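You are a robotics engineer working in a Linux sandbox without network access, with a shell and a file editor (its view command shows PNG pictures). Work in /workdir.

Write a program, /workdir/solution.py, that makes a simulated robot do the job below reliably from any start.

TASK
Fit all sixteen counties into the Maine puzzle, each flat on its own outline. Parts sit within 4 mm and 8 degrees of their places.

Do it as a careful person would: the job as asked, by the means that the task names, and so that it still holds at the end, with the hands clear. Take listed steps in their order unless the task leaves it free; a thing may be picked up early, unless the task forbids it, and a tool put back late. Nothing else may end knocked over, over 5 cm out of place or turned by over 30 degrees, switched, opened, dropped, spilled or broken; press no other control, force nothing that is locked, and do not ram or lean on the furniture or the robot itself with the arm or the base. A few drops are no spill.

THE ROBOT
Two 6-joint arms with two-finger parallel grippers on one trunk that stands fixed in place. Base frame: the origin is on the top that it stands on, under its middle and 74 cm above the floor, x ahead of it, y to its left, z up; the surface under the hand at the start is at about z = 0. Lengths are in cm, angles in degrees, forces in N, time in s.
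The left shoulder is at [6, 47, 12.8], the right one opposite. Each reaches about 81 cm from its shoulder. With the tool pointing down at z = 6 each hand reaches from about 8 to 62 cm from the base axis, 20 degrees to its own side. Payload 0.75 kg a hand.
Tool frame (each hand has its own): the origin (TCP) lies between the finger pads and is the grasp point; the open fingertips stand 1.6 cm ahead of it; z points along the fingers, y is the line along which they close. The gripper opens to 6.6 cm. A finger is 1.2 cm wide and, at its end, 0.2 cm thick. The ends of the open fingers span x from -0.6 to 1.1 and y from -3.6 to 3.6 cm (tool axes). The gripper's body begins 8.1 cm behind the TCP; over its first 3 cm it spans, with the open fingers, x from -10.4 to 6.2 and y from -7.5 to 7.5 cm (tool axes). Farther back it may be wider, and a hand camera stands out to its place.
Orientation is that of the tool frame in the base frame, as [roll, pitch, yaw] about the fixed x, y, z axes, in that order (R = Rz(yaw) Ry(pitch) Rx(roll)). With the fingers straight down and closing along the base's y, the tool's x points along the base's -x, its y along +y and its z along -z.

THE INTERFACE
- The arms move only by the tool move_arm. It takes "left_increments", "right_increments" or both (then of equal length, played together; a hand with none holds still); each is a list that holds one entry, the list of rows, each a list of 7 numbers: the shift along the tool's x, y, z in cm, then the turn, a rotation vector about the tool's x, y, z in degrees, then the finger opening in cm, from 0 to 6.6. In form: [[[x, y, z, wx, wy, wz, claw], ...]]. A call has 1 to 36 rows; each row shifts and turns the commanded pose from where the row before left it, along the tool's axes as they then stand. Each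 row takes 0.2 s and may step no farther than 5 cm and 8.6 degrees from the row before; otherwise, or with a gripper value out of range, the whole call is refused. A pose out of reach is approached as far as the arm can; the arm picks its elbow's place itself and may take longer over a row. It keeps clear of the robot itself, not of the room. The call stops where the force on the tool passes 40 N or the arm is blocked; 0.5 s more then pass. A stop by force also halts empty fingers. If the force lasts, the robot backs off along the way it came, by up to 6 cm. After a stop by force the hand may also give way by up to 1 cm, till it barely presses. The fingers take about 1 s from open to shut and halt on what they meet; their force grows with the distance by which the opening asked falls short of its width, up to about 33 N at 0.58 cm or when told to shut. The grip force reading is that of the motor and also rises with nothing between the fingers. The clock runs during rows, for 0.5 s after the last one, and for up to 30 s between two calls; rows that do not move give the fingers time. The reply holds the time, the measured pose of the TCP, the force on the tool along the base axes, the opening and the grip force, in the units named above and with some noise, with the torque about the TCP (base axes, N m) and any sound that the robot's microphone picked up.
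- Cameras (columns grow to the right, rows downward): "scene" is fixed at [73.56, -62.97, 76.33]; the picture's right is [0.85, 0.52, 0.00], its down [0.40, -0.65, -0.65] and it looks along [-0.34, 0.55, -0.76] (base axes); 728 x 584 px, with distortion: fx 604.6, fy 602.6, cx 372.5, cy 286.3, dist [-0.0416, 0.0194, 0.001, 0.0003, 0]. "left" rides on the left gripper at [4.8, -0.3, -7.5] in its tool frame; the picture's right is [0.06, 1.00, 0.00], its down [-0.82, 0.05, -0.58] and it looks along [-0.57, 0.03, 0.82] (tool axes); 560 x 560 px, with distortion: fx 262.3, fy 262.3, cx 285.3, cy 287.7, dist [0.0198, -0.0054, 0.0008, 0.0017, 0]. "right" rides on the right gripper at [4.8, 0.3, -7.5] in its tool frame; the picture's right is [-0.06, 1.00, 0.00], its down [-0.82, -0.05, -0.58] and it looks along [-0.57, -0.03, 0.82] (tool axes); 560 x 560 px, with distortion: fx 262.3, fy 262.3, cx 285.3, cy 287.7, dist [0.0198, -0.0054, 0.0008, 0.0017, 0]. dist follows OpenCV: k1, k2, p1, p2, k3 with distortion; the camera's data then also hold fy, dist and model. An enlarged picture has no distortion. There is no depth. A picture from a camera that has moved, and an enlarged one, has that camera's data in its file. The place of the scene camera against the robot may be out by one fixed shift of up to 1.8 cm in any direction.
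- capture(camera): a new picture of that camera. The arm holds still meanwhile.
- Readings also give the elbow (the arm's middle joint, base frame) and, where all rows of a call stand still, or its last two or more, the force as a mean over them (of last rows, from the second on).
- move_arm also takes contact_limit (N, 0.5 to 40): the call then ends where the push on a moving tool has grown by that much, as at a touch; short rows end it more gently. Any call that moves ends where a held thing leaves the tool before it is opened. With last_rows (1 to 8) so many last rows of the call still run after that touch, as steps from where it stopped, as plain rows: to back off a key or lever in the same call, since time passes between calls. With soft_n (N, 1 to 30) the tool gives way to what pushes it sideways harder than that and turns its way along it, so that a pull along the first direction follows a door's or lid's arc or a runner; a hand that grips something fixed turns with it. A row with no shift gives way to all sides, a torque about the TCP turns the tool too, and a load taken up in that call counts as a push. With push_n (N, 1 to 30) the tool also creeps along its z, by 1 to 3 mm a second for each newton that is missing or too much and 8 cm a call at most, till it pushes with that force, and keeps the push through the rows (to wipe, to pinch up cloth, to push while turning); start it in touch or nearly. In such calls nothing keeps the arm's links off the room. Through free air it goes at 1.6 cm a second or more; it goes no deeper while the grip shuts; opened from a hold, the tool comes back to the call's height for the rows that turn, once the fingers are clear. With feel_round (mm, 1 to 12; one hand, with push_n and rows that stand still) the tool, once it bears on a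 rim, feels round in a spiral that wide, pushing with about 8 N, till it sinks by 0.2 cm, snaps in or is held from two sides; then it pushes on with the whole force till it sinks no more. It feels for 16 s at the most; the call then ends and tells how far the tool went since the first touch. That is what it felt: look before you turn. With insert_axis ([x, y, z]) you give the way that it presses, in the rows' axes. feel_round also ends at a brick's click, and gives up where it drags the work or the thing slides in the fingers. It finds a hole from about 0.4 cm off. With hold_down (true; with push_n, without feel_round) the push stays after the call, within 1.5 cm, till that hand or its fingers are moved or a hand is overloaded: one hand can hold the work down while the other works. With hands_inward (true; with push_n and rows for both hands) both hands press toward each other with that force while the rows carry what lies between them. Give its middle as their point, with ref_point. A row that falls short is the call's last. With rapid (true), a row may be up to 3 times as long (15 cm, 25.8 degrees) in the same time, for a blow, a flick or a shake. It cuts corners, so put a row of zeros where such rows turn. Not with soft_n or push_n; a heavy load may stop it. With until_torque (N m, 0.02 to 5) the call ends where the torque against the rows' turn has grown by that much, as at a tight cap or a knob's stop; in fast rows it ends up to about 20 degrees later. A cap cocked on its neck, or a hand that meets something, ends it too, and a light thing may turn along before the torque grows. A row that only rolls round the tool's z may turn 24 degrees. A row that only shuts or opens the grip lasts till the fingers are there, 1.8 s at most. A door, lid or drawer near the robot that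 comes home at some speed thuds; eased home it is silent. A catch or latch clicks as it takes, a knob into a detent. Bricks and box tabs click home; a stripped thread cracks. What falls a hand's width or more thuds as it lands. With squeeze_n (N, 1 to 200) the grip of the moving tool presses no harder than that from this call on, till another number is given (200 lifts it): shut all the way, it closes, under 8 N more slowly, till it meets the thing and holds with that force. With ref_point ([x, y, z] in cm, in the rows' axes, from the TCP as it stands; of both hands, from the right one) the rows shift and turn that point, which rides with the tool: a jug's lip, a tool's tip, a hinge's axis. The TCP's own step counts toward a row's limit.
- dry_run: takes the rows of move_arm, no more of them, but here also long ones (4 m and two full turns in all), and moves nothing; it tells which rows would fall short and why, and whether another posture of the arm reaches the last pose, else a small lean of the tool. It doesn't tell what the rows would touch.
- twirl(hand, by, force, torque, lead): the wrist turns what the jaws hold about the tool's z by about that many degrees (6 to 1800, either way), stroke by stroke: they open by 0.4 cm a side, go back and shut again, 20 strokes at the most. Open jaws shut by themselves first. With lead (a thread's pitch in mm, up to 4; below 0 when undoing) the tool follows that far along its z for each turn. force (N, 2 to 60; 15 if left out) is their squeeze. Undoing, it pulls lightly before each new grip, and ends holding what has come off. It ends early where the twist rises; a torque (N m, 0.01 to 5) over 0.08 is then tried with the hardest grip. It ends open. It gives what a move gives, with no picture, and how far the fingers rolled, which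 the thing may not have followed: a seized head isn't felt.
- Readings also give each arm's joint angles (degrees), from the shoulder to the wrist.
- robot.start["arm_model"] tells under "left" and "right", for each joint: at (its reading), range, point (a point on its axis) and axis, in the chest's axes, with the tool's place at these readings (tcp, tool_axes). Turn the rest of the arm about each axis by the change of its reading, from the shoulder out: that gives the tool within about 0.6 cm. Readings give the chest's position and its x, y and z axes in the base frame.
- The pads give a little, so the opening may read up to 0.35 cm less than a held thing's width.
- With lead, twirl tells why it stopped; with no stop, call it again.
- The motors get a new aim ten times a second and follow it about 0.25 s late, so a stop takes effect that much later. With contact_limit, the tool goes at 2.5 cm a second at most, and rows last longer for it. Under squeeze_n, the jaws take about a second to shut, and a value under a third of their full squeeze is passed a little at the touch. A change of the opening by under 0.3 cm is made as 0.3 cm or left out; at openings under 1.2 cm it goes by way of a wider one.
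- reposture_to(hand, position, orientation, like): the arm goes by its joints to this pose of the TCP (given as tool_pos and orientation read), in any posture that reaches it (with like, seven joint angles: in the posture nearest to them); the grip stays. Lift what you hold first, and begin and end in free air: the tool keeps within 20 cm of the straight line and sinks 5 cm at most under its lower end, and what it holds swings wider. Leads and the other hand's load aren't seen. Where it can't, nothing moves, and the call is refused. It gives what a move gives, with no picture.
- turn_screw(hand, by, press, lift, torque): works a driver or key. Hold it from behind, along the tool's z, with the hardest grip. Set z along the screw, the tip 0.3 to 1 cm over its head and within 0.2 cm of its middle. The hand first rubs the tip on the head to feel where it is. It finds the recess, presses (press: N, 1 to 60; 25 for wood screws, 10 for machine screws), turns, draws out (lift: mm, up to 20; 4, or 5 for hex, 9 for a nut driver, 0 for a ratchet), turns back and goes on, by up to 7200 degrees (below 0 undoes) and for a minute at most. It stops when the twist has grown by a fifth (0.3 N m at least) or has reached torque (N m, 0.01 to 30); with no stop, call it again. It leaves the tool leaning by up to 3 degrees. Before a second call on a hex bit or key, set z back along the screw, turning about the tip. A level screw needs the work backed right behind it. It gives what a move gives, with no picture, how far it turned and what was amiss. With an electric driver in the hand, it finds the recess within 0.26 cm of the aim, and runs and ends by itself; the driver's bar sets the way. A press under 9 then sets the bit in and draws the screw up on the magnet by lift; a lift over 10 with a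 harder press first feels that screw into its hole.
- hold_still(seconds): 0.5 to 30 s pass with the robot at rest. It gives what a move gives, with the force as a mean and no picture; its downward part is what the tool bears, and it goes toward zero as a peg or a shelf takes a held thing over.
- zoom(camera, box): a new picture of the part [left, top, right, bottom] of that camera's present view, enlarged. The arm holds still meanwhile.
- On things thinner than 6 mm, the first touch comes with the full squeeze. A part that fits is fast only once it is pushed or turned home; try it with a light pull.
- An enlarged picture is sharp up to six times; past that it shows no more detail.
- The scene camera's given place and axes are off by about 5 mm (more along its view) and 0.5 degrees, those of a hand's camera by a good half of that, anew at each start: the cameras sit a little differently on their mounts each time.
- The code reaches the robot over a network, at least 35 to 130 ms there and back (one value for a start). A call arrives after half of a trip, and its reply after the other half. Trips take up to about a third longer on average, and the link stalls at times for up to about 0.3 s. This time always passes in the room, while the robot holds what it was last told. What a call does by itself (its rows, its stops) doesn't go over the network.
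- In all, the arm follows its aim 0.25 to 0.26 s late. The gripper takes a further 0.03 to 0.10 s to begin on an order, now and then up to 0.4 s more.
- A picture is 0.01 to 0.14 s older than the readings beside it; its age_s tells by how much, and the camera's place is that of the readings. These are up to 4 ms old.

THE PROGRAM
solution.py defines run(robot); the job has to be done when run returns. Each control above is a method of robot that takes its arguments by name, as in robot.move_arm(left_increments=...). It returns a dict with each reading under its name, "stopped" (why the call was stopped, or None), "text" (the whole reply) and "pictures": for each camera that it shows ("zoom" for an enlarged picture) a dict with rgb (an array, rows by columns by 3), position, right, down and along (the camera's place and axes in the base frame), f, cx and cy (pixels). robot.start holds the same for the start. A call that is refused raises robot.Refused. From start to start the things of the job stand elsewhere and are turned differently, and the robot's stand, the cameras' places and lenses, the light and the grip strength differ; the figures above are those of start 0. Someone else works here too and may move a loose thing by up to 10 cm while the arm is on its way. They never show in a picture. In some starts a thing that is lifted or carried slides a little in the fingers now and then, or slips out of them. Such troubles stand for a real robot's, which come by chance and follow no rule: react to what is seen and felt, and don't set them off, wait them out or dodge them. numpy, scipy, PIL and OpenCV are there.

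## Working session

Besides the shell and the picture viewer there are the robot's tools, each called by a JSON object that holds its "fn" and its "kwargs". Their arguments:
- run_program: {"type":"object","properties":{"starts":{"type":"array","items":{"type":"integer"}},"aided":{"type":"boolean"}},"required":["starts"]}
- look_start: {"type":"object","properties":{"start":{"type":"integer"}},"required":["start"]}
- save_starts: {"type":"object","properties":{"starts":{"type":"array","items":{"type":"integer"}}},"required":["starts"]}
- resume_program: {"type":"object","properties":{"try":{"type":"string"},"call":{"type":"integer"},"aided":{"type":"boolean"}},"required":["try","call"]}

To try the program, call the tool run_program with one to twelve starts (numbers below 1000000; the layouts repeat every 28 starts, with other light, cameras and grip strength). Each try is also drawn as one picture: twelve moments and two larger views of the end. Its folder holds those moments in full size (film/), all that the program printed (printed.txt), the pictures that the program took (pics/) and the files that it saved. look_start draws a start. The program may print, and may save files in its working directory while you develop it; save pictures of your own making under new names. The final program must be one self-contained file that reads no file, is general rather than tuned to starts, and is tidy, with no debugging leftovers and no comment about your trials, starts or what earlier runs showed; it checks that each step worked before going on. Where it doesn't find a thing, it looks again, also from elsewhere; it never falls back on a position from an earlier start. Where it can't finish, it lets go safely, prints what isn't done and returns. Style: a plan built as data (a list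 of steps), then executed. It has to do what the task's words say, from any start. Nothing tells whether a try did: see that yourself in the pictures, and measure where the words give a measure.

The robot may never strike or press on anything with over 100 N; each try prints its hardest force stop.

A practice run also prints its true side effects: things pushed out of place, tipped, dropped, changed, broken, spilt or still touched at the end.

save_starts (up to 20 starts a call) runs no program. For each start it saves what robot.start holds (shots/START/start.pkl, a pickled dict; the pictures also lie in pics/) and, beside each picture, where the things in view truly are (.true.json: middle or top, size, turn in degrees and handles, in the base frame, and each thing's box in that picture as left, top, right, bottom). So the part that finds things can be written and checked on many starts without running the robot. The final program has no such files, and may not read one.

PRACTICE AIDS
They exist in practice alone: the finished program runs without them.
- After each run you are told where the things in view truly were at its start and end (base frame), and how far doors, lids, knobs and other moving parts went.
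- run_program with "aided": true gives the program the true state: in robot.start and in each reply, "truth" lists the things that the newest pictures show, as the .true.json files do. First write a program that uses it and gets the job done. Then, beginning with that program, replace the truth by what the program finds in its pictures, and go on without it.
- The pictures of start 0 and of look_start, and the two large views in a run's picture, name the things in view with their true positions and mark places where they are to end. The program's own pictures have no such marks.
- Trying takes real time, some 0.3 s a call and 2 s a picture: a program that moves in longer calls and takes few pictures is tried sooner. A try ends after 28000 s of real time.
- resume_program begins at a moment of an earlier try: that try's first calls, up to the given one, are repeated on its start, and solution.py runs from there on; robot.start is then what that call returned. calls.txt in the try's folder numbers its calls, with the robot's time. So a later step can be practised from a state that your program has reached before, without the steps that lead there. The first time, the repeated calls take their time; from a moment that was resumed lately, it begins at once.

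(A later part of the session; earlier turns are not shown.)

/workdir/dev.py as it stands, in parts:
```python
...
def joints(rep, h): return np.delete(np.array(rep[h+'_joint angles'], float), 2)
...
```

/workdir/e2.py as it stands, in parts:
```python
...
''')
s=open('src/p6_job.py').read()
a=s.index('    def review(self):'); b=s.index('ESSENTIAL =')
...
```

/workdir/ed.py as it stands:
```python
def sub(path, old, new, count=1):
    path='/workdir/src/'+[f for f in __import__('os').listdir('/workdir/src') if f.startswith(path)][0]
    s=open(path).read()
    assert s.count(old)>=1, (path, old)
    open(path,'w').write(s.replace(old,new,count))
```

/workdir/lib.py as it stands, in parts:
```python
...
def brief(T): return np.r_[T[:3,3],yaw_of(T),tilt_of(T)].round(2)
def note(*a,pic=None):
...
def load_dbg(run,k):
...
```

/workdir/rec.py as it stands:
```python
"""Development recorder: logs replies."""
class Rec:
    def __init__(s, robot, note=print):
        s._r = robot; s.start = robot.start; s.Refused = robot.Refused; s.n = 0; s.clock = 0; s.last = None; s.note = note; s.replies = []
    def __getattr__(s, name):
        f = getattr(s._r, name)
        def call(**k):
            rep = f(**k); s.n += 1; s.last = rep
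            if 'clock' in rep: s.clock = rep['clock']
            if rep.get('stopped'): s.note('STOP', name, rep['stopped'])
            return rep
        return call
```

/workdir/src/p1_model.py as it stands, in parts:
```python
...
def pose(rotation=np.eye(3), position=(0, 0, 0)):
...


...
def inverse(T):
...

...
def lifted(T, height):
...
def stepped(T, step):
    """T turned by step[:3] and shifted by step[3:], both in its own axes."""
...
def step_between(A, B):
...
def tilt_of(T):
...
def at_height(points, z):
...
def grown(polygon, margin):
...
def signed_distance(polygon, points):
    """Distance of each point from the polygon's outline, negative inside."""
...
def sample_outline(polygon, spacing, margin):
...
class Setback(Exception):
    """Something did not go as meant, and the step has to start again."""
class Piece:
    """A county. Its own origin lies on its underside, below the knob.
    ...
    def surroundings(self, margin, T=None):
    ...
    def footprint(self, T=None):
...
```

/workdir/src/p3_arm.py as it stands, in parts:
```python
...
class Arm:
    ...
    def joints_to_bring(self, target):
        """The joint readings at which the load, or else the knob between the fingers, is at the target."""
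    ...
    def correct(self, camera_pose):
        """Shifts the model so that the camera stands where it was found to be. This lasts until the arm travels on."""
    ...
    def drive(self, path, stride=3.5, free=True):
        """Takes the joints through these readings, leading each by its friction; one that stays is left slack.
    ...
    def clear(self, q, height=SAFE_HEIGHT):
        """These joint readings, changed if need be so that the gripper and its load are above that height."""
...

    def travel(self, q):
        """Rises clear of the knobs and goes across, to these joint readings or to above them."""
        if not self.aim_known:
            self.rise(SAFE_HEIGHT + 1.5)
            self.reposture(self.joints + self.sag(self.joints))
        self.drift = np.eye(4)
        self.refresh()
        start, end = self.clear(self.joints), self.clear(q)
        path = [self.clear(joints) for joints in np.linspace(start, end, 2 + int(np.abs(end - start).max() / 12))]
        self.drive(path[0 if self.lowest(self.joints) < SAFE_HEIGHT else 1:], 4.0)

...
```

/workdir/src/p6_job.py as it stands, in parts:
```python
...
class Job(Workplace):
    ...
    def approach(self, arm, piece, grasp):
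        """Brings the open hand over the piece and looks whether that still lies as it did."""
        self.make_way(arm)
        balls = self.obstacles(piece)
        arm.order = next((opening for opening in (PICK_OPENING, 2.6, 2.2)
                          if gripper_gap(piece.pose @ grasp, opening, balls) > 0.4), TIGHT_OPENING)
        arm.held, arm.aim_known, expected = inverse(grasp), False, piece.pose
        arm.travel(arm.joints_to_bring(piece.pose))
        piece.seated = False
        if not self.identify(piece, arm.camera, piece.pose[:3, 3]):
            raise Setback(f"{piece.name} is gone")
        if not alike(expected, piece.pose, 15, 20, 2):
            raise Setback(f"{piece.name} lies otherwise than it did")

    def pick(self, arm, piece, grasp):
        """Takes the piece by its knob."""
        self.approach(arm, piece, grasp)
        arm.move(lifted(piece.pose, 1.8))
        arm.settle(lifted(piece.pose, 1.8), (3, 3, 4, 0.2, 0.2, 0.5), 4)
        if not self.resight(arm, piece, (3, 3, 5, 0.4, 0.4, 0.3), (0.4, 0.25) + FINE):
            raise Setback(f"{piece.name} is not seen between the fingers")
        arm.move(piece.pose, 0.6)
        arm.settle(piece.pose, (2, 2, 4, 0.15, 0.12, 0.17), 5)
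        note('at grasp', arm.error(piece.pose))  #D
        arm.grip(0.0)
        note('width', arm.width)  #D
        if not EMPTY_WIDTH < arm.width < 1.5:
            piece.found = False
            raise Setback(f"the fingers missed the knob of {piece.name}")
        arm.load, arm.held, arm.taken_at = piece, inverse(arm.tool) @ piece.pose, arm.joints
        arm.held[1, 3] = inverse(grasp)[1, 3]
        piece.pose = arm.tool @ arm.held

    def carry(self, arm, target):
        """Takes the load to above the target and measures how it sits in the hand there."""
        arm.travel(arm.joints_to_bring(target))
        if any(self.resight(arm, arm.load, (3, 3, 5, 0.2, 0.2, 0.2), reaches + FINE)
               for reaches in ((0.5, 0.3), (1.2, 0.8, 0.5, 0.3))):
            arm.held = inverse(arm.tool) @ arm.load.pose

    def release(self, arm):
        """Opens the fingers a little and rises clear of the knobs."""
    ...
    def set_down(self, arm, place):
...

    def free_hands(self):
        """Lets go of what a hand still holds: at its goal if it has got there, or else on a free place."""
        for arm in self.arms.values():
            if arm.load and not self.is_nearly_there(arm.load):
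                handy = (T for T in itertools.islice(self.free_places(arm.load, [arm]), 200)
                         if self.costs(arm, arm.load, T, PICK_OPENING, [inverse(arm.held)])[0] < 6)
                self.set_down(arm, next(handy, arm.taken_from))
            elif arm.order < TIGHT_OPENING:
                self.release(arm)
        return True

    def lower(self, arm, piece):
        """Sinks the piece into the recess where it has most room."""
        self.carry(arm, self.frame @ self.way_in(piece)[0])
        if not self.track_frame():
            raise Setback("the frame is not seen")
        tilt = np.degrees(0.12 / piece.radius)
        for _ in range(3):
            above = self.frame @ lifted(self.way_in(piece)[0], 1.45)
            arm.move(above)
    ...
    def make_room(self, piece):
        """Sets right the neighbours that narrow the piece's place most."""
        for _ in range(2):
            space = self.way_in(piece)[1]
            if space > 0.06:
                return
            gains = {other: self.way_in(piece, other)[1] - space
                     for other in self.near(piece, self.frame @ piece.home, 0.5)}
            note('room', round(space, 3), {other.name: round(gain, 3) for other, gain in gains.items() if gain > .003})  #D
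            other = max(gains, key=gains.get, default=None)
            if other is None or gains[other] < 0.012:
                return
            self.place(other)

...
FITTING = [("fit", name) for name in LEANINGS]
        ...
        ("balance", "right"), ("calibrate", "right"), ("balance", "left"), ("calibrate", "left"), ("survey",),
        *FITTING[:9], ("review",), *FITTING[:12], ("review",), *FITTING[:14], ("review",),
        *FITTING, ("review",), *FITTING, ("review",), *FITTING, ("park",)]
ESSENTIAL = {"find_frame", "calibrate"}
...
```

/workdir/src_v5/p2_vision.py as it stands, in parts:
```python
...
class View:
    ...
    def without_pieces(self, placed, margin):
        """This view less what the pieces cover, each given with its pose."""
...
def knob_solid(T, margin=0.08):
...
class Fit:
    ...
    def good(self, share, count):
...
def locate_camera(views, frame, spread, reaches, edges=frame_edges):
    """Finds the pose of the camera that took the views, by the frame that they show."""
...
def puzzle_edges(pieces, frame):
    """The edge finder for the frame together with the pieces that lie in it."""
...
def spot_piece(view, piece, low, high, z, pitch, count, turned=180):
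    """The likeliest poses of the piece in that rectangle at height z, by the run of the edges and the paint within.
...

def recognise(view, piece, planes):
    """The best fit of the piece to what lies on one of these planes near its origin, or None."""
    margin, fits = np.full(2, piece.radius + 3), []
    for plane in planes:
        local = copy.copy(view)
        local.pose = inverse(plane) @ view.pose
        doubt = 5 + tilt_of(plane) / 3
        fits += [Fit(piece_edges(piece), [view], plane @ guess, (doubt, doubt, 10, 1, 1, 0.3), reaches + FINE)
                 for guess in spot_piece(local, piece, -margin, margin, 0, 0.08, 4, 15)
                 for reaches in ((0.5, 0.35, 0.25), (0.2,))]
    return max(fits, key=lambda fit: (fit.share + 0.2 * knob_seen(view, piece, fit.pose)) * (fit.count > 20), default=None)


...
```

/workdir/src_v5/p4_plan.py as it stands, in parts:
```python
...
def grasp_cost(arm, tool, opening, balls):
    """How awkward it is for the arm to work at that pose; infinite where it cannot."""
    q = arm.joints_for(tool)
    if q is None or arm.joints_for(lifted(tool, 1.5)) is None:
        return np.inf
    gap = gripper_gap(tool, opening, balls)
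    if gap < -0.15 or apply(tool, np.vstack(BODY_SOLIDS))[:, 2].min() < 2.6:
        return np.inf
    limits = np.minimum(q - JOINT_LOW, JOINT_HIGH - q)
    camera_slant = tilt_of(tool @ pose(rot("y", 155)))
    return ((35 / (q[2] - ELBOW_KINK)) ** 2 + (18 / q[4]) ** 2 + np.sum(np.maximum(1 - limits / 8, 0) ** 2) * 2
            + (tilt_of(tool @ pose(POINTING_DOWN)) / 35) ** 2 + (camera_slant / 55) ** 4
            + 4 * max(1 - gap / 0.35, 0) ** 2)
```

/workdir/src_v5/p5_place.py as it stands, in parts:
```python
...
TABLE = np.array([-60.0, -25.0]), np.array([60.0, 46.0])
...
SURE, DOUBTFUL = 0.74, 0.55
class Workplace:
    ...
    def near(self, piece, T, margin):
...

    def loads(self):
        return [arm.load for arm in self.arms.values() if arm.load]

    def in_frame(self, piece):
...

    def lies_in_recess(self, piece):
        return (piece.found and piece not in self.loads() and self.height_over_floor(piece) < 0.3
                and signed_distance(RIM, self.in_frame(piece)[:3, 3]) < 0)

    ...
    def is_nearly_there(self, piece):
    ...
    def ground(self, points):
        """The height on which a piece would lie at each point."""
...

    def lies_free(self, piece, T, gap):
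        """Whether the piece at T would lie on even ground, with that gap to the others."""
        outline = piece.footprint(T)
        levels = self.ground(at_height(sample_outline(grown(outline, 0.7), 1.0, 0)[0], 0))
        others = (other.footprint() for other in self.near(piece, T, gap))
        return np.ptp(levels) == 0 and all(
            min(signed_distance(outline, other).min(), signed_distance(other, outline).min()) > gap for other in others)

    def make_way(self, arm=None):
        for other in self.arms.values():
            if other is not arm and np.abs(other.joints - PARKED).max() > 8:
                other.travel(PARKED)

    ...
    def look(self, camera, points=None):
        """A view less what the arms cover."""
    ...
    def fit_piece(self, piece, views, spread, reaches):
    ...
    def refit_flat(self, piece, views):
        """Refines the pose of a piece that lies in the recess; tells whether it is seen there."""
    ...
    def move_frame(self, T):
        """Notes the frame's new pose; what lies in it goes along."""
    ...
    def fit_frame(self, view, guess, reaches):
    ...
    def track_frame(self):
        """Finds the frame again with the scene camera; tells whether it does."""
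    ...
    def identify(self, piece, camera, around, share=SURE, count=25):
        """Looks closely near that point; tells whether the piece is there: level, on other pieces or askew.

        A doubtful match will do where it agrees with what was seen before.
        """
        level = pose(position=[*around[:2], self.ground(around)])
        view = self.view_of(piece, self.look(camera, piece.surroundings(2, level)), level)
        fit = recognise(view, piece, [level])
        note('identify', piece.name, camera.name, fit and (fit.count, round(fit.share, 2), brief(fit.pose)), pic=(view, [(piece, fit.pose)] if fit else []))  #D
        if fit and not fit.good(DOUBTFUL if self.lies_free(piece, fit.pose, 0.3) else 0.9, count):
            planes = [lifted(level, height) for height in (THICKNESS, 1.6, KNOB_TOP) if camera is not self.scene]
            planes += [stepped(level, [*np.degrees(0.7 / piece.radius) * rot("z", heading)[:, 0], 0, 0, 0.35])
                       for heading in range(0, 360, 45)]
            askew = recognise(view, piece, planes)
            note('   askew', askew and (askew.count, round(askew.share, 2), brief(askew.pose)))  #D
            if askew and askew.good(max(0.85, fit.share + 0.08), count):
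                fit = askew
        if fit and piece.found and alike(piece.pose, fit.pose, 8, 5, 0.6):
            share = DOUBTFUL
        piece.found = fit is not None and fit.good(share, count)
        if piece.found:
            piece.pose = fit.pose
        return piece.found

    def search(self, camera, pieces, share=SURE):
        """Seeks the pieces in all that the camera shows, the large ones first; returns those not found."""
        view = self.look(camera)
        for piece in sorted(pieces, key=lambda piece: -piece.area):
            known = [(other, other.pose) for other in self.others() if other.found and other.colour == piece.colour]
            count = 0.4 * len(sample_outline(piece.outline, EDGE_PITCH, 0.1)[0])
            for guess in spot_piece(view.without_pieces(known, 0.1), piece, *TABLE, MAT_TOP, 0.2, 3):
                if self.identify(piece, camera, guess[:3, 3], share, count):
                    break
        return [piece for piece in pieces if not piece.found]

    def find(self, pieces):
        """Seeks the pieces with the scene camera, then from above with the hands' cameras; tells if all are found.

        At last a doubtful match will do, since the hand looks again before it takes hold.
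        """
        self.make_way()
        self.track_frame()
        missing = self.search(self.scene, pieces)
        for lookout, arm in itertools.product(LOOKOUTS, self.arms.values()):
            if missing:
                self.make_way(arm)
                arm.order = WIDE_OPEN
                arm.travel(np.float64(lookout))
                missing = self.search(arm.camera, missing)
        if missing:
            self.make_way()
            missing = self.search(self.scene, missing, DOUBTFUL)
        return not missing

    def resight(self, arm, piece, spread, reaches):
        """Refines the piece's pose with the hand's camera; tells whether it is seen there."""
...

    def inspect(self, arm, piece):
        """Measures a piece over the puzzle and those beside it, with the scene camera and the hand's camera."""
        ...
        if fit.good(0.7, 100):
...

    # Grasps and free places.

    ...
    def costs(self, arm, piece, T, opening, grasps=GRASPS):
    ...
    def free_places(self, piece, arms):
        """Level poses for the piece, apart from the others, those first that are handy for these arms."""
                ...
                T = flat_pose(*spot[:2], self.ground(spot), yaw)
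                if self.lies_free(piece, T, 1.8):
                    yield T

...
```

```bash
cd /workdir && cat > e4.py <<'EOF'
from ed import sub
sub('p3','''    def travel(self, q):
        """Rises clear of the knobs and goes across, to these joint readings or to above them."""
''','''    def travel(self, goal):
        """Rises clear of the knobs and goes across to above the goal: joint readings, or a pose to bring the load to."""
''')
sub('p3','''        start, end = self.clear(self.joints), self.clear(q)
''','''        start, end = self.clear(self.joints), self.clear(goal if goal.ndim == 1 else self.joints_to_bring(goal))
''')
sub('p6','arm.travel(arm.joints_to_bring(piece.pose))','arm.travel(piece.pose)')
sub('p6','arm.travel(arm.joints_to_bring(target))','arm.travel(target)')
s=open('src/p5_place.py').read()
a=s.index('    def inspect(self, arm, piece):'); b=s.index('    # Grasps and free places.')
s=s[:a]+'''    def look_round(self, piece):
        """The scene camera's view of the piece; brings the frame and the pieces beside it up to date by that."""
        view = self.look(self.scene, piece.surroundings(4))
        fit = self.fit_frame(view, self.frame, FINE)
        note('frame', fit.count, round(fit.share, 2), step_between(self.frame, fit.pose)[2:5])  #D
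        if fit.good(0.7, 100):
            self.move_frame(fit.pose)
        elif fit.in_view > 30 and fit.share < 0.5:
            self.track_frame()
        for other in self.beside(piece):
            self.refit_flat(other, [view])
        return view

    def look_down(self, arm, piece):
        """The hand camera's view of the piece; corrects the arm's model by the puzzle round it."""
        view = self.look(arm.camera)
        rest, edges = view.without_pieces([(piece, piece.pose)], 0.25), puzzle_edges(self.beside(piece), self.frame)
        fits = []
        for doubt in (0.12, 0.4, 0.9):
            spread, reaches = [1.7 * doubt] * 3 + [doubt] * 3, (2 * doubt + 0.1, doubt + 0.12) + FINE
            fits.append(locate_camera([rest], self.frame, spread, reaches, edges))
            if fits[-1].good(0.8, 100):
                break
        fit = max(fits, key=lambda fit: fit.count)
        note('camera', fit.count, round(fit.share, 2), step_between(view.pose, fit.pose), 'elbow', round(arm.joints[2]), *([len(fits)] if len(fits) > 1 else []))  #D
        if fit.good(0.55, 25):
            view.pose = fit.pose
            arm.correct(fit.pose)
        return view

    def measure(self, arm, piece, share=0.6):
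        """Refines the pose of a piece over the puzzle with two cameras; tells whether it is seen there."""
        wide, close = self.look_round(piece), self.look_down(arm, piece)
        for views, reaches in itertools.product(([close, wide], [close]), ((0.3,), (0.9, 0.6, 0.3))):
            fit = self.fit_piece(piece, views, (2, 2, 3, 0.2, 0.2, 0.2), reaches + FINE)
            note('piece', len(views), fit.count, round(fit.share, 2), 'vs goal', step_between(self.frame @ piece.goal, fit.pose), 'change', step_between(piece.pose, fit.pose), pic=(close, [(piece, fit.pose)]))  #D
            if fit.good(share, 5 if arm.load else 20):
                note(pic=(wide, [(piece, fit.pose)]))  #D
                piece.pose = fit.pose
                if arm.load:
                    arm.held = inverse(arm.tool) @ piece.pose
                return True
        note(pic=(wide, [(piece, fit.pose)]))  #D
        return False

    def inspect(self, arm, piece):
        if not self.measure(arm, piece):
            raise Setback(f"{piece.name} is not where it should be")

'''+s[b:]
a=s.index('        fit = recognise(view, piece, [level])'); b=s.index('        if fit and piece.found and alike')
s=s[:a]+'''        fit = recognise(view, piece, [level], 1.2)
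        note('identify', piece.name, camera.name, fit and (fit.count, round(fit.share, 2), brief(fit.pose)), pic=(view, [(piece, fit.pose)] if fit else []))  #D
        askew = [lifted(level, height) for height in (THICKNESS, 1.6, KNOB_TOP) if camera is not self.scene]
        askew += [stepped(level, [*np.degrees(0.7 / piece.radius) * rot("z", heading)[:, 0], 0, 0, 0.35])
                  for heading in range(0, 360, 45)]
        for planes, least in (([level], 0), (askew, 0.85)):
            if fit and not fit.good(DOUBTFUL if self.lies_free(piece, fit.pose, 0.3) else 0.9, count):
                other = recognise(view, piece, planes, 5)
                note('   askew', other and (other.count, round(other.share, 2), brief(other.pose)))  #D
                if other and other.good(max(least, fit.share + 0.08), count):
                    fit = other
'''+s[b:]
open('src/p5_place.py','w').write(s)
sub('p5','''    def loads(self):''','''    def beside(self, piece):
        return list(filter(self.lies_in_recess, self.near(piece, piece.pose, 4)))

    def loads(self):''')
sub('p5','''    def lies_in_recess(self, piece):''','''    def is_over_frame(self, piece):
        return signed_distance(FRAME, self.in_frame(piece)[:3, 3]) < 0

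    def lies_in_recess(self, piece):''')
sub('p2','''def recognise(view, piece, planes):
    """The best fit of the piece to what lies on one of these planes near its origin, or None."""
''','''def recognise(view, piece, planes, tilt):
    """The best fit of the piece to what lies near the origin of one of these planes, tilted about that much, or None.

    A fit that is free to tilt can take the side of the piece for a part of its top.
    """
''')
sub('p2','doubt = 5 + tilt_of(plane) / 3','doubt = tilt + tilt_of(plane) / 3')
sub('p6','''        if not self.identify(piece, arm.camera, piece.pose[:3, 3]):
''','''        if not (self.is_over_frame(piece) and self.measure(arm, piece, SURE)
                or self.identify(piece, arm.camera, piece.pose[:3, 3])):
''')
sub('p6','''        if not self.resight(arm, piece, (3, 3, 5, 0.4, 0.4, 0.3), (0.4, 0.25) + FINE):
''','''        if not (self.is_over_frame(piece) and self.measure(arm, piece, SURE)
                or self.resight(arm, piece, (1.5, 1.5, 5, 0.4, 0.4, 0.3), (0.4, 0.25) + FINE)):
''')
sub('p6','(3, 3, 5, 0.2, 0.2, 0.2), reaches + FINE)','(2, 2, 5, 0.2, 0.2, 0.2), reaches + FINE)')
sub('p6','''                self.approach(arm, piece, grasp)
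                self.inspect(arm, piece)
''','''                self.approach(arm, piece, grasp)
''')
s=open('src/p6_job.py').read()
a=s.index('    def free_hands(self):'); b=s.index('    def lower(self')
s=s[:a]+'''    def set_aside(self, arm):
        """Sets the load down on a free place, or failing that where it was taken from."""
        piece, grasp = arm.load, inverse(arm.held)
        places = itertools.islice(self.free_places(piece, [arm]), 200)
        with contextlib.suppress(Setback):
            self.set_down(arm, min(places, key=lambda T: self.costs(arm, piece, T, PICK_OPENING, [grasp])[0]))
        if arm.load:
            with contextlib.suppress(Setback):
                arm.travel(arm.taken_at)
                arm.drive([arm.taken_at], 0.5, free=False)

    def free_hands(self):
        """Lets go of what a hand still holds: at its goal if it has got there, or else out of the way."""
        for arm in self.arms.values():
            if arm.load and not self.is_nearly_there(arm.load):
                self.set_aside(arm)
            if arm.order < TIGHT_OPENING:
                self.release(arm)
        return True

'''+s[b:]
open('src/p6_job.py','w').write(s)
sub('p6','''        """Sets right the neighbours that narrow the piece's place most."""
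''','''        """Sets right the neighbours that narrow the piece's place most."""
        lost = [other for other in self.near(piece, self.frame @ piece.home, 0.5) if not other.found]
        if lost:
            self.find(lost)
''')
sub('p5','''            missing = self.search(self.scene, missing, DOUBTFUL)
''','''            missing = self.search(self.scene, missing, DOUBTFUL)
        for piece in missing:
            piece.pose = None
''')
sub('p5','''            for guess in spot_piece(view.without_pieces(known, 0.1), piece, *TABLE, MAT_TOP, 0.2, 3):
''','''            guesses = spot_piece(view.without_pieces(known, 0.1), piece, *TABLE, MAT_TOP, 0.2, 3)
            for guess in guesses + [piece.pose] * (piece.pose is not None and camera is self.scene):
''')
sub('p4','''    return ((35 / (q[2] - ELBOW_KINK)) ** 2 + (18 / q[4]) ** 2 + np.sum''','''    bend = q[2] - ELBOW_KINK
    return ((35 / bend) ** 2 + (26 / bend) ** 4 + (18 / q[4]) ** 2 + np.sum''')
sub('p6','''        *FITTING[:9], ("review",), *FITTING[:12], ("review",), *FITTING[:14], ("review",),
''','''        *FITTING[:7], ("review",), *FITTING[:13], ("review",),
''')
EOF
python e4.py && cat > t58.py <<'EOF'
# replay logged hand-camera identify views with the present code
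from lib import *
import re,sys,types
out=[]
for d in sorted(glob.glob('runs/02[56]*'))[int(sys.argv[1])::2]:
    L=open(d+'/log.txt').read().splitlines()
    for i,l in enumerate(L):
        m=re.match(r'\[\d+\] identify (\w+) (left|right) \((\d+), ([\d.]+), array\(\[(.*)\]\)\).*<(\d+)>',l)
        if not m or not any('=====' in x for x in L[i-3:i]): continue
        old=np.array(m[5].split(','),float); v,items,job,a=load_dbg(d[5:],int(m[6])); p,T=items[0]
        if p.pose is None or float(m[4])>.97 and old[4]<2 and i%4: continue
        for o in job.pieces.values(): o.found=o.pose is not None
        job.scene=None; job.arms={}; job.look=lambda c,pts=None:v; job.view_of=lambda p,v,T:v
        import lib; got=[]; R=lib.recognise
        def rec(*a):
            f=R(*a); got.append(f); return f
        lib.recognise=rec; ok=job.identify(p,types.SimpleNamespace(name='h'),p.pose[:3,3]); lib.recognise=R
        new=brief(p.pose)
        if not ok or np.abs((new-old)/(.12,.12,.15,2,2)).max()>1 or new[4]>3: print(d[5:],m[6],p.name,m[4],old,'->',ok,[f and round(f.share,2) for f in got],new,flush=True)
        out.append(ok)
print(len(out),sum(out))
EOF
timeout 550 python t58.py 0 > /tmp/o1.txt & timeout 550 python t58.py 1 > /tmp/o2.txt; wait; cat /tmp/o1.txt /tmp/o2.txt | cut -c1-190
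```

```text
025_start1001 21 York 1.0 [ 27.91 -10.45   0.8  -37.23   4.5 ] -> True [0.97] [ 27.9  -10.42   0.79 -37.42   1.99]
025_start1001 35 Oxford 1.0 [29.03  7.26  0.63  2.8   3.28] -> True [0.98] [29.06  7.26  0.63  2.77  0.27]
025_start1001 133 Waldo 1.01 [ 36.78  18.53   0.35 -71.21   7.88] -> True [0.93] [ 36.81  18.57   0.34 -70.85   1.  ]
025_start1001 157 Lincoln 1.0 [ 18.8  -16.75   0.74 121.04   4.01] -> True [0.99] [ 18.79 -16.77   0.73 121.39   0.33]
025_start1001 171 Sagadahoc 1.0 [ -41.67   10.07    0.53 -169.28    5.15] -> True [0.99] [ -41.71   10.02    0.58 -168.18    0.53]
025_start1001 183 Androscoggin 0.93 [-18.57 -12.77   0.78   5.55   3.07] -> True [0.93] [-18.59 -12.79   0.78   5.52   0.46]
025_start1001 225 Waldo 1.0 [ 0.16 -4.69  1.98 -1.42  5.91] -> True [0.97] [ 0.14 -4.74  2.04 -0.92  0.43]
025_start1005 27 York 0.99 [ 33.41 -14.18   0.62  55.57   3.74] -> True [0.95] [ 33.42 -14.2    0.65  55.     0.58]
025_start1005 30 York 0.74 [ 2.83 24.    0.13 59.57  3.87] -> True [0.71] [ 2.87 24.    0.02 58.85  0.52]
025_start1005 32 York 0.72 [ 2.85 24.01  0.07 59.45  3.5 ] -> True [0.72] [ 2.85 23.98  0.11 58.91  0.45]
025_start1005 34 York 0.73 [ 2.81 23.99  0.15 59.54  4.55] -> True [0.67] [ 2.82 23.98  0.13 58.87  0.48]
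025_start1005 36 York 0.74 [ 2.81 23.98  0.17 59.61  5.2 ] -> True [0.69] [ 2.84 23.97  0.1  58.96  0.53]
025_start1005 50 Oxford 1.0 [ 5.72 24.03  0.12 28.57  3.44] -> True [0.98] [ 5.75 24.04  0.08 28.58  0.47]
025_start1005 88 Washington 0.88 [ -5.85  24.     0.03 -89.18   3.69] -> True [0.87] [ -5.86  24.02   0.07 -89.11   1.23]
025_start1005 189 Lincoln 0.72 [ 2.91 20.82 -0.15 29.58  3.05] -> True [0.75] [ 2.9  20.85 -0.09 29.89  0.33]
025_start1005 205 Lincoln 0.69 [ 2.78 20.96 -0.14 25.45  2.32] -> True [0.67] [ 2.76 20.99 -0.06 25.8   0.13]
025_start1005 207 Lincoln 0.75 [ 2.77 20.96 -0.16 25.27  3.28] -> True [0.78] [ 2.77 20.98 -0.12 25.55  0.53]
025_start26 31 Oxford 1.0 [23.61 12.26  0.74 81.67  6.33] -> True [0.97] [23.6  12.32  0.74 81.6   0.42]
026_start1009 33 Oxford 1.0 [ 20.61  14.95   0.81 -83.04   6.37] -> True [0.95] [ 20.62  14.87   0.6  -83.28   0.63]
026_start1009 129 Waldo 1.0 [32.14 17.7   0.64 -0.86 10.55] -> True [0.82, 0.83, 1.01] [32.15 17.69  0.62 -0.58 11.21]
026_start1014 35 Oxford 1.0 [29.14  7.19  0.55  3.04  3.25] -> True [0.97] [29.17  7.2   0.59  2.88  0.6 ]
026_start1014 82 Hancock 0.97 [ 35.81   8.65   0.7  168.09   3.4 ] -> True [0.97] [ 35.83   8.65   0.72 168.31   1.09]
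026_start1014 197 Androscoggin 1.0 [-12.07  24.06   0.01 -89.96   2.69] -> True [1.0] [-12.07  24.09  -0.01 -90.16   0.24]
60 60
025_start1003 54 Oxford 0.92 [ 26.31  18.8    0.26 127.64   8.23] -> True [0.88, 0.92, 0.97] [ 26.33  18.73   0.41 127.89  15.11]
025_start1003 72 Cumberland 1.0 [-17.76  -3.46   0.72   2.1    2.82] -> True [1.0] [-17.78  -3.47   0.75   2.16   0.67]
025_start1003 176 Knox 0.89 [ 38.85 -14.96   0.58 173.9    3.67] -> True [0.89, 0.89, 0.89] [ 38.83 -14.98   0.58 174.61   0.84]
025_start1003 189 Lincoln 1.0 [ 17.43 -15.59   0.66 104.68   2.23] -> True [0.99] [ 17.46 -15.57   0.57 104.71   0.07]
025_start1003 201 Lincoln 0.81 [-0.04 20.7  -0.08 60.37  2.8 ] -> True [0.85] [-0.02 20.73 -0.14 60.7   0.23]
025_start1003 223 Lincoln 1.0 [ -3.35 -11.38   1.29   0.24   2.81] -> True [0.98] [ -3.3  -11.4    1.16   0.05   0.35]
025_start1003 230 Lincoln 1.02 [ -3.24 -11.49   1.05  -1.47   2.19] -> True [0.98] [ -3.21 -11.48   1.02  -1.26   0.17]
025_start1003 263 Kennebec 1.0 [-41.13 -16.26   0.67 -97.6    4.54] -> True [1.0] [-41.17 -16.26   0.69 -97.58   0.24]
025_start1003 289 York 1.0 [-10.76 -14.91   1.27  -0.23   3.8 ] -> True [1.0] [-10.79 -14.91   1.26  -0.38   0.3 ]
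025_start1003 332 Sagadahoc 1.0 [ -5.8  -12.23   1.35  -0.45   4.74] -> True [0.94] [ -5.85 -12.24   1.27  -0.36   0.07]
025_start1003 343 Kennebec 0.89 [-5.69 -8.03  1.41 -0.44  0.66] -> True [0.85, 0.91, 1.0] [-5.7  -7.98  1.57 -1.12  9.62]
025_start1003 360 Lincoln 0.84 [ -3.49 -11.57   1.56  -3.56   0.39] -> True [0.84, 0.81, 1.07] [ -3.39 -11.5    1.8   -4.54   6.58]
025_start1003 361 Waldo 1.0 [-2.23 -7.48  1.43 -0.8   3.01] -> True [1.0] [-2.21 -7.49  1.44 -0.8   0.36]
025_start1003 381 Lincoln 0.96 [ -3.42 -11.5    1.69  -1.35   4.53] -> True [0.92] [ -3.46 -11.49   1.7   -1.21   0.54]
025_start1003 394 York 0.96 [-10.88 -14.89   1.26  -0.28   2.99] -> True [1.0] [-10.91 -14.89   1.25  -0.34   0.4 ]
025_start1003 484 Knox 0.82 [ -1.58 -10.57   1.34   0.11   2.3 ] -> True [0.79, 0.82, 1.0] [ -1.44 -10.71   1.75   3.52  16.66]
025_start1003 513 Lincoln 0.31 [ -3.82 -12.64   1.33  11.36   0.57] -> False [0.39, 0.32, 0.76] [ -3.49 -10.95   1.35   0.67   0.  ]
025_start1003 514 Knox 0.62 [ -1.91 -10.66   1.38  -0.04   0.54] -> False [0.62, 0.62, 0.7] [ -2.05 -10.79   2.01  -1.76  10.26]
025_start1003 527 Lincoln 0.44 [ -5.   -11.36   1.29  77.85   0.84] -> False [0.45, 0.49, 0.69] [ -3.62 -11.15   1.11   0.9    7.1 ]
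025_start1008 24 York 0.97 [ 3.11  9.04  1.32 29.72  5.51] -> True [1.0] [ 3.07  9.06  1.24 30.15  0.71]
025_start1008 35 Oxford 0.91 [32.71 16.62  0.52 89.96  2.94] -> True [0.97] [32.71 16.64  0.59 89.69  0.9 ]
025_start1008 149 Lincoln 1.05 [ 35.12 -15.89   0.61 171.28   2.72] -> True [1.06] [ 35.15 -15.9    0.64 171.4    0.38]
026_start1003 59 Oxford 0.85 [ 26.34  18.8    0.24 127.84   6.09] -> True [0.81, 0.85, 0.93] [ 26.36  18.79   0.42 127.73  10.33]
026_start1003 72 Cumberland 1.0 [-17.73  -3.48   0.73   2.18   3.22] -> True [1.0] [-17.76  -3.48   0.76   2.28   0.78]
026_start1003 169 Oxford 0.92 [-9.2  -5.14  1.24 -0.05 11.09] -> True [0.9] [-9.32 -5.15  1.01 -0.18  0.26]
026_start1003 183 Knox 0.9 [ 38.83 -14.98   0.73 174.8    9.79] -> True [0.77, 0.9, 0.88] [ 38.83 -14.98   0.73 174.8    9.79]
026_start1003 197 Lincoln 0.83 [ 17.05 -15.36   1.07 104.73   7.67] -> True [0.77, 0.82, 0.88] [ 17.01 -15.35   1.18 103.78   9.51]
026_start1003 213 Lincoln 0.69 [-4.53 -9.04  1.41 30.11  6.97] -> True [0.48, 0.69, 0.99] [-4.86 -9.29  1.74 22.71 27.76]
026_start1003 248 Kennebec 1.0 [-41.16 -16.25   0.65 -97.41   4.65] -> True [1.0] [-41.2  -16.25   0.64 -97.26   0.35]
026_start1003 272 York 0.99 [ -8.88 -12.63   1.23   0.2    2.59] -> True [1.0] [ -8.9  -12.63   1.26   0.23   0.41]
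026_start1003 275 Oxford 0.93 [-9.25 -5.27  1.33 -0.47  5.5 ] -> True [0.95] [-9.31 -5.28  1.26 -0.47  0.19]
026_start1003 278 York 0.98 [ -8.86 -12.62   1.26   0.28   2.78] -> True [0.98] [ -8.88 -12.62   1.28   0.29   0.41]
026_start1010 68 Washington 0.99 [-30.03  17.71   0.54  44.59   8.5 ] -> True [0.68, 0.99] [-30.03  17.72   0.55  44.64   8.7 ]
026_start1010 71 Washington 0.15 [ -6.93  20.61   0.05 -25.29   2.39] -> False [0.15, 0.15, 0.17] [ -6.    23.93   0.1  -29.97   0.11]
026_start1010 84 Hancock 0.97 [36.43 19.11  0.52 34.21  6.08] -> True [0.96] [36.42 19.12  0.43 33.68  0.76]
026_start1010 177 Lincoln 0.51 [  -4.47   -8.19    1.24 -121.25    4.35] -> False [0.32, 0.51, 0.6] [-1.56 -8.66  1.35  0.93  0.  ]
026_start1027 19 York 0.96 [ 24.07 -15.3    0.76 -62.71   5.71] -> True [0.89, 0.96, 0.98] [ 24.08 -15.3    0.79 -62.56   5.36]
026_start1027 22 York 1.0 [-0.06 23.92 -0.06 90.63  3.28] -> True [1.0] [-0.04 23.93 -0.1  90.25  0.48]
026_start1027 46 Cumberland 1.0 [-17.71  -3.5    0.71   2.18   2.83] -> True [1.0] [-17.73  -3.5    0.74   2.34   0.71]
026_start1027 74 Washington 0.97 [-28.34  30.48   0.22 -65.12   4.54] -> True [0.91] [-28.35  30.51   0.12 -64.74   1.19]
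026_start1027 176 Lincoln 0.94 [ 17.42 -12.02   1.2   17.34  13.82] -> True [0.78] [ 17.22 -12.41   0.77  20.33   0.32]
026_start1027 179 Lincoln 0.96 [ 17.44 -12.14   1.21  17.27  13.28] -> True [0.73] [ 17.19 -12.61   0.74  20.12   0.19]
026_start1027 182 Lincoln 0.95 [ 17.46 -12.28   1.19  17.05  13.46] -> True [0.75] [ 17.22 -12.73   0.72  19.93   0.16]
026_start1027 185 Lincoln 0.96 [ 17.46 -12.55   1.24  16.03  13.28] -> True [0.73] [ 17.19 -13.02   0.75  18.99   0.31]
026_start1027 217 Androscoggin 0.99 [ -18.73  -10.53    0.65 -179.26    2.77] -> True [0.98] [ -18.71  -10.55    0.65 -179.29    0.39]
026_start1027 220 Androscoggin 1.0 [ -9.14  23.95  -0.02 -88.61   9.1 ] -> True [0.84] [ -9.11  24.03  -0.04 -90.2    0.31]
88 83
```

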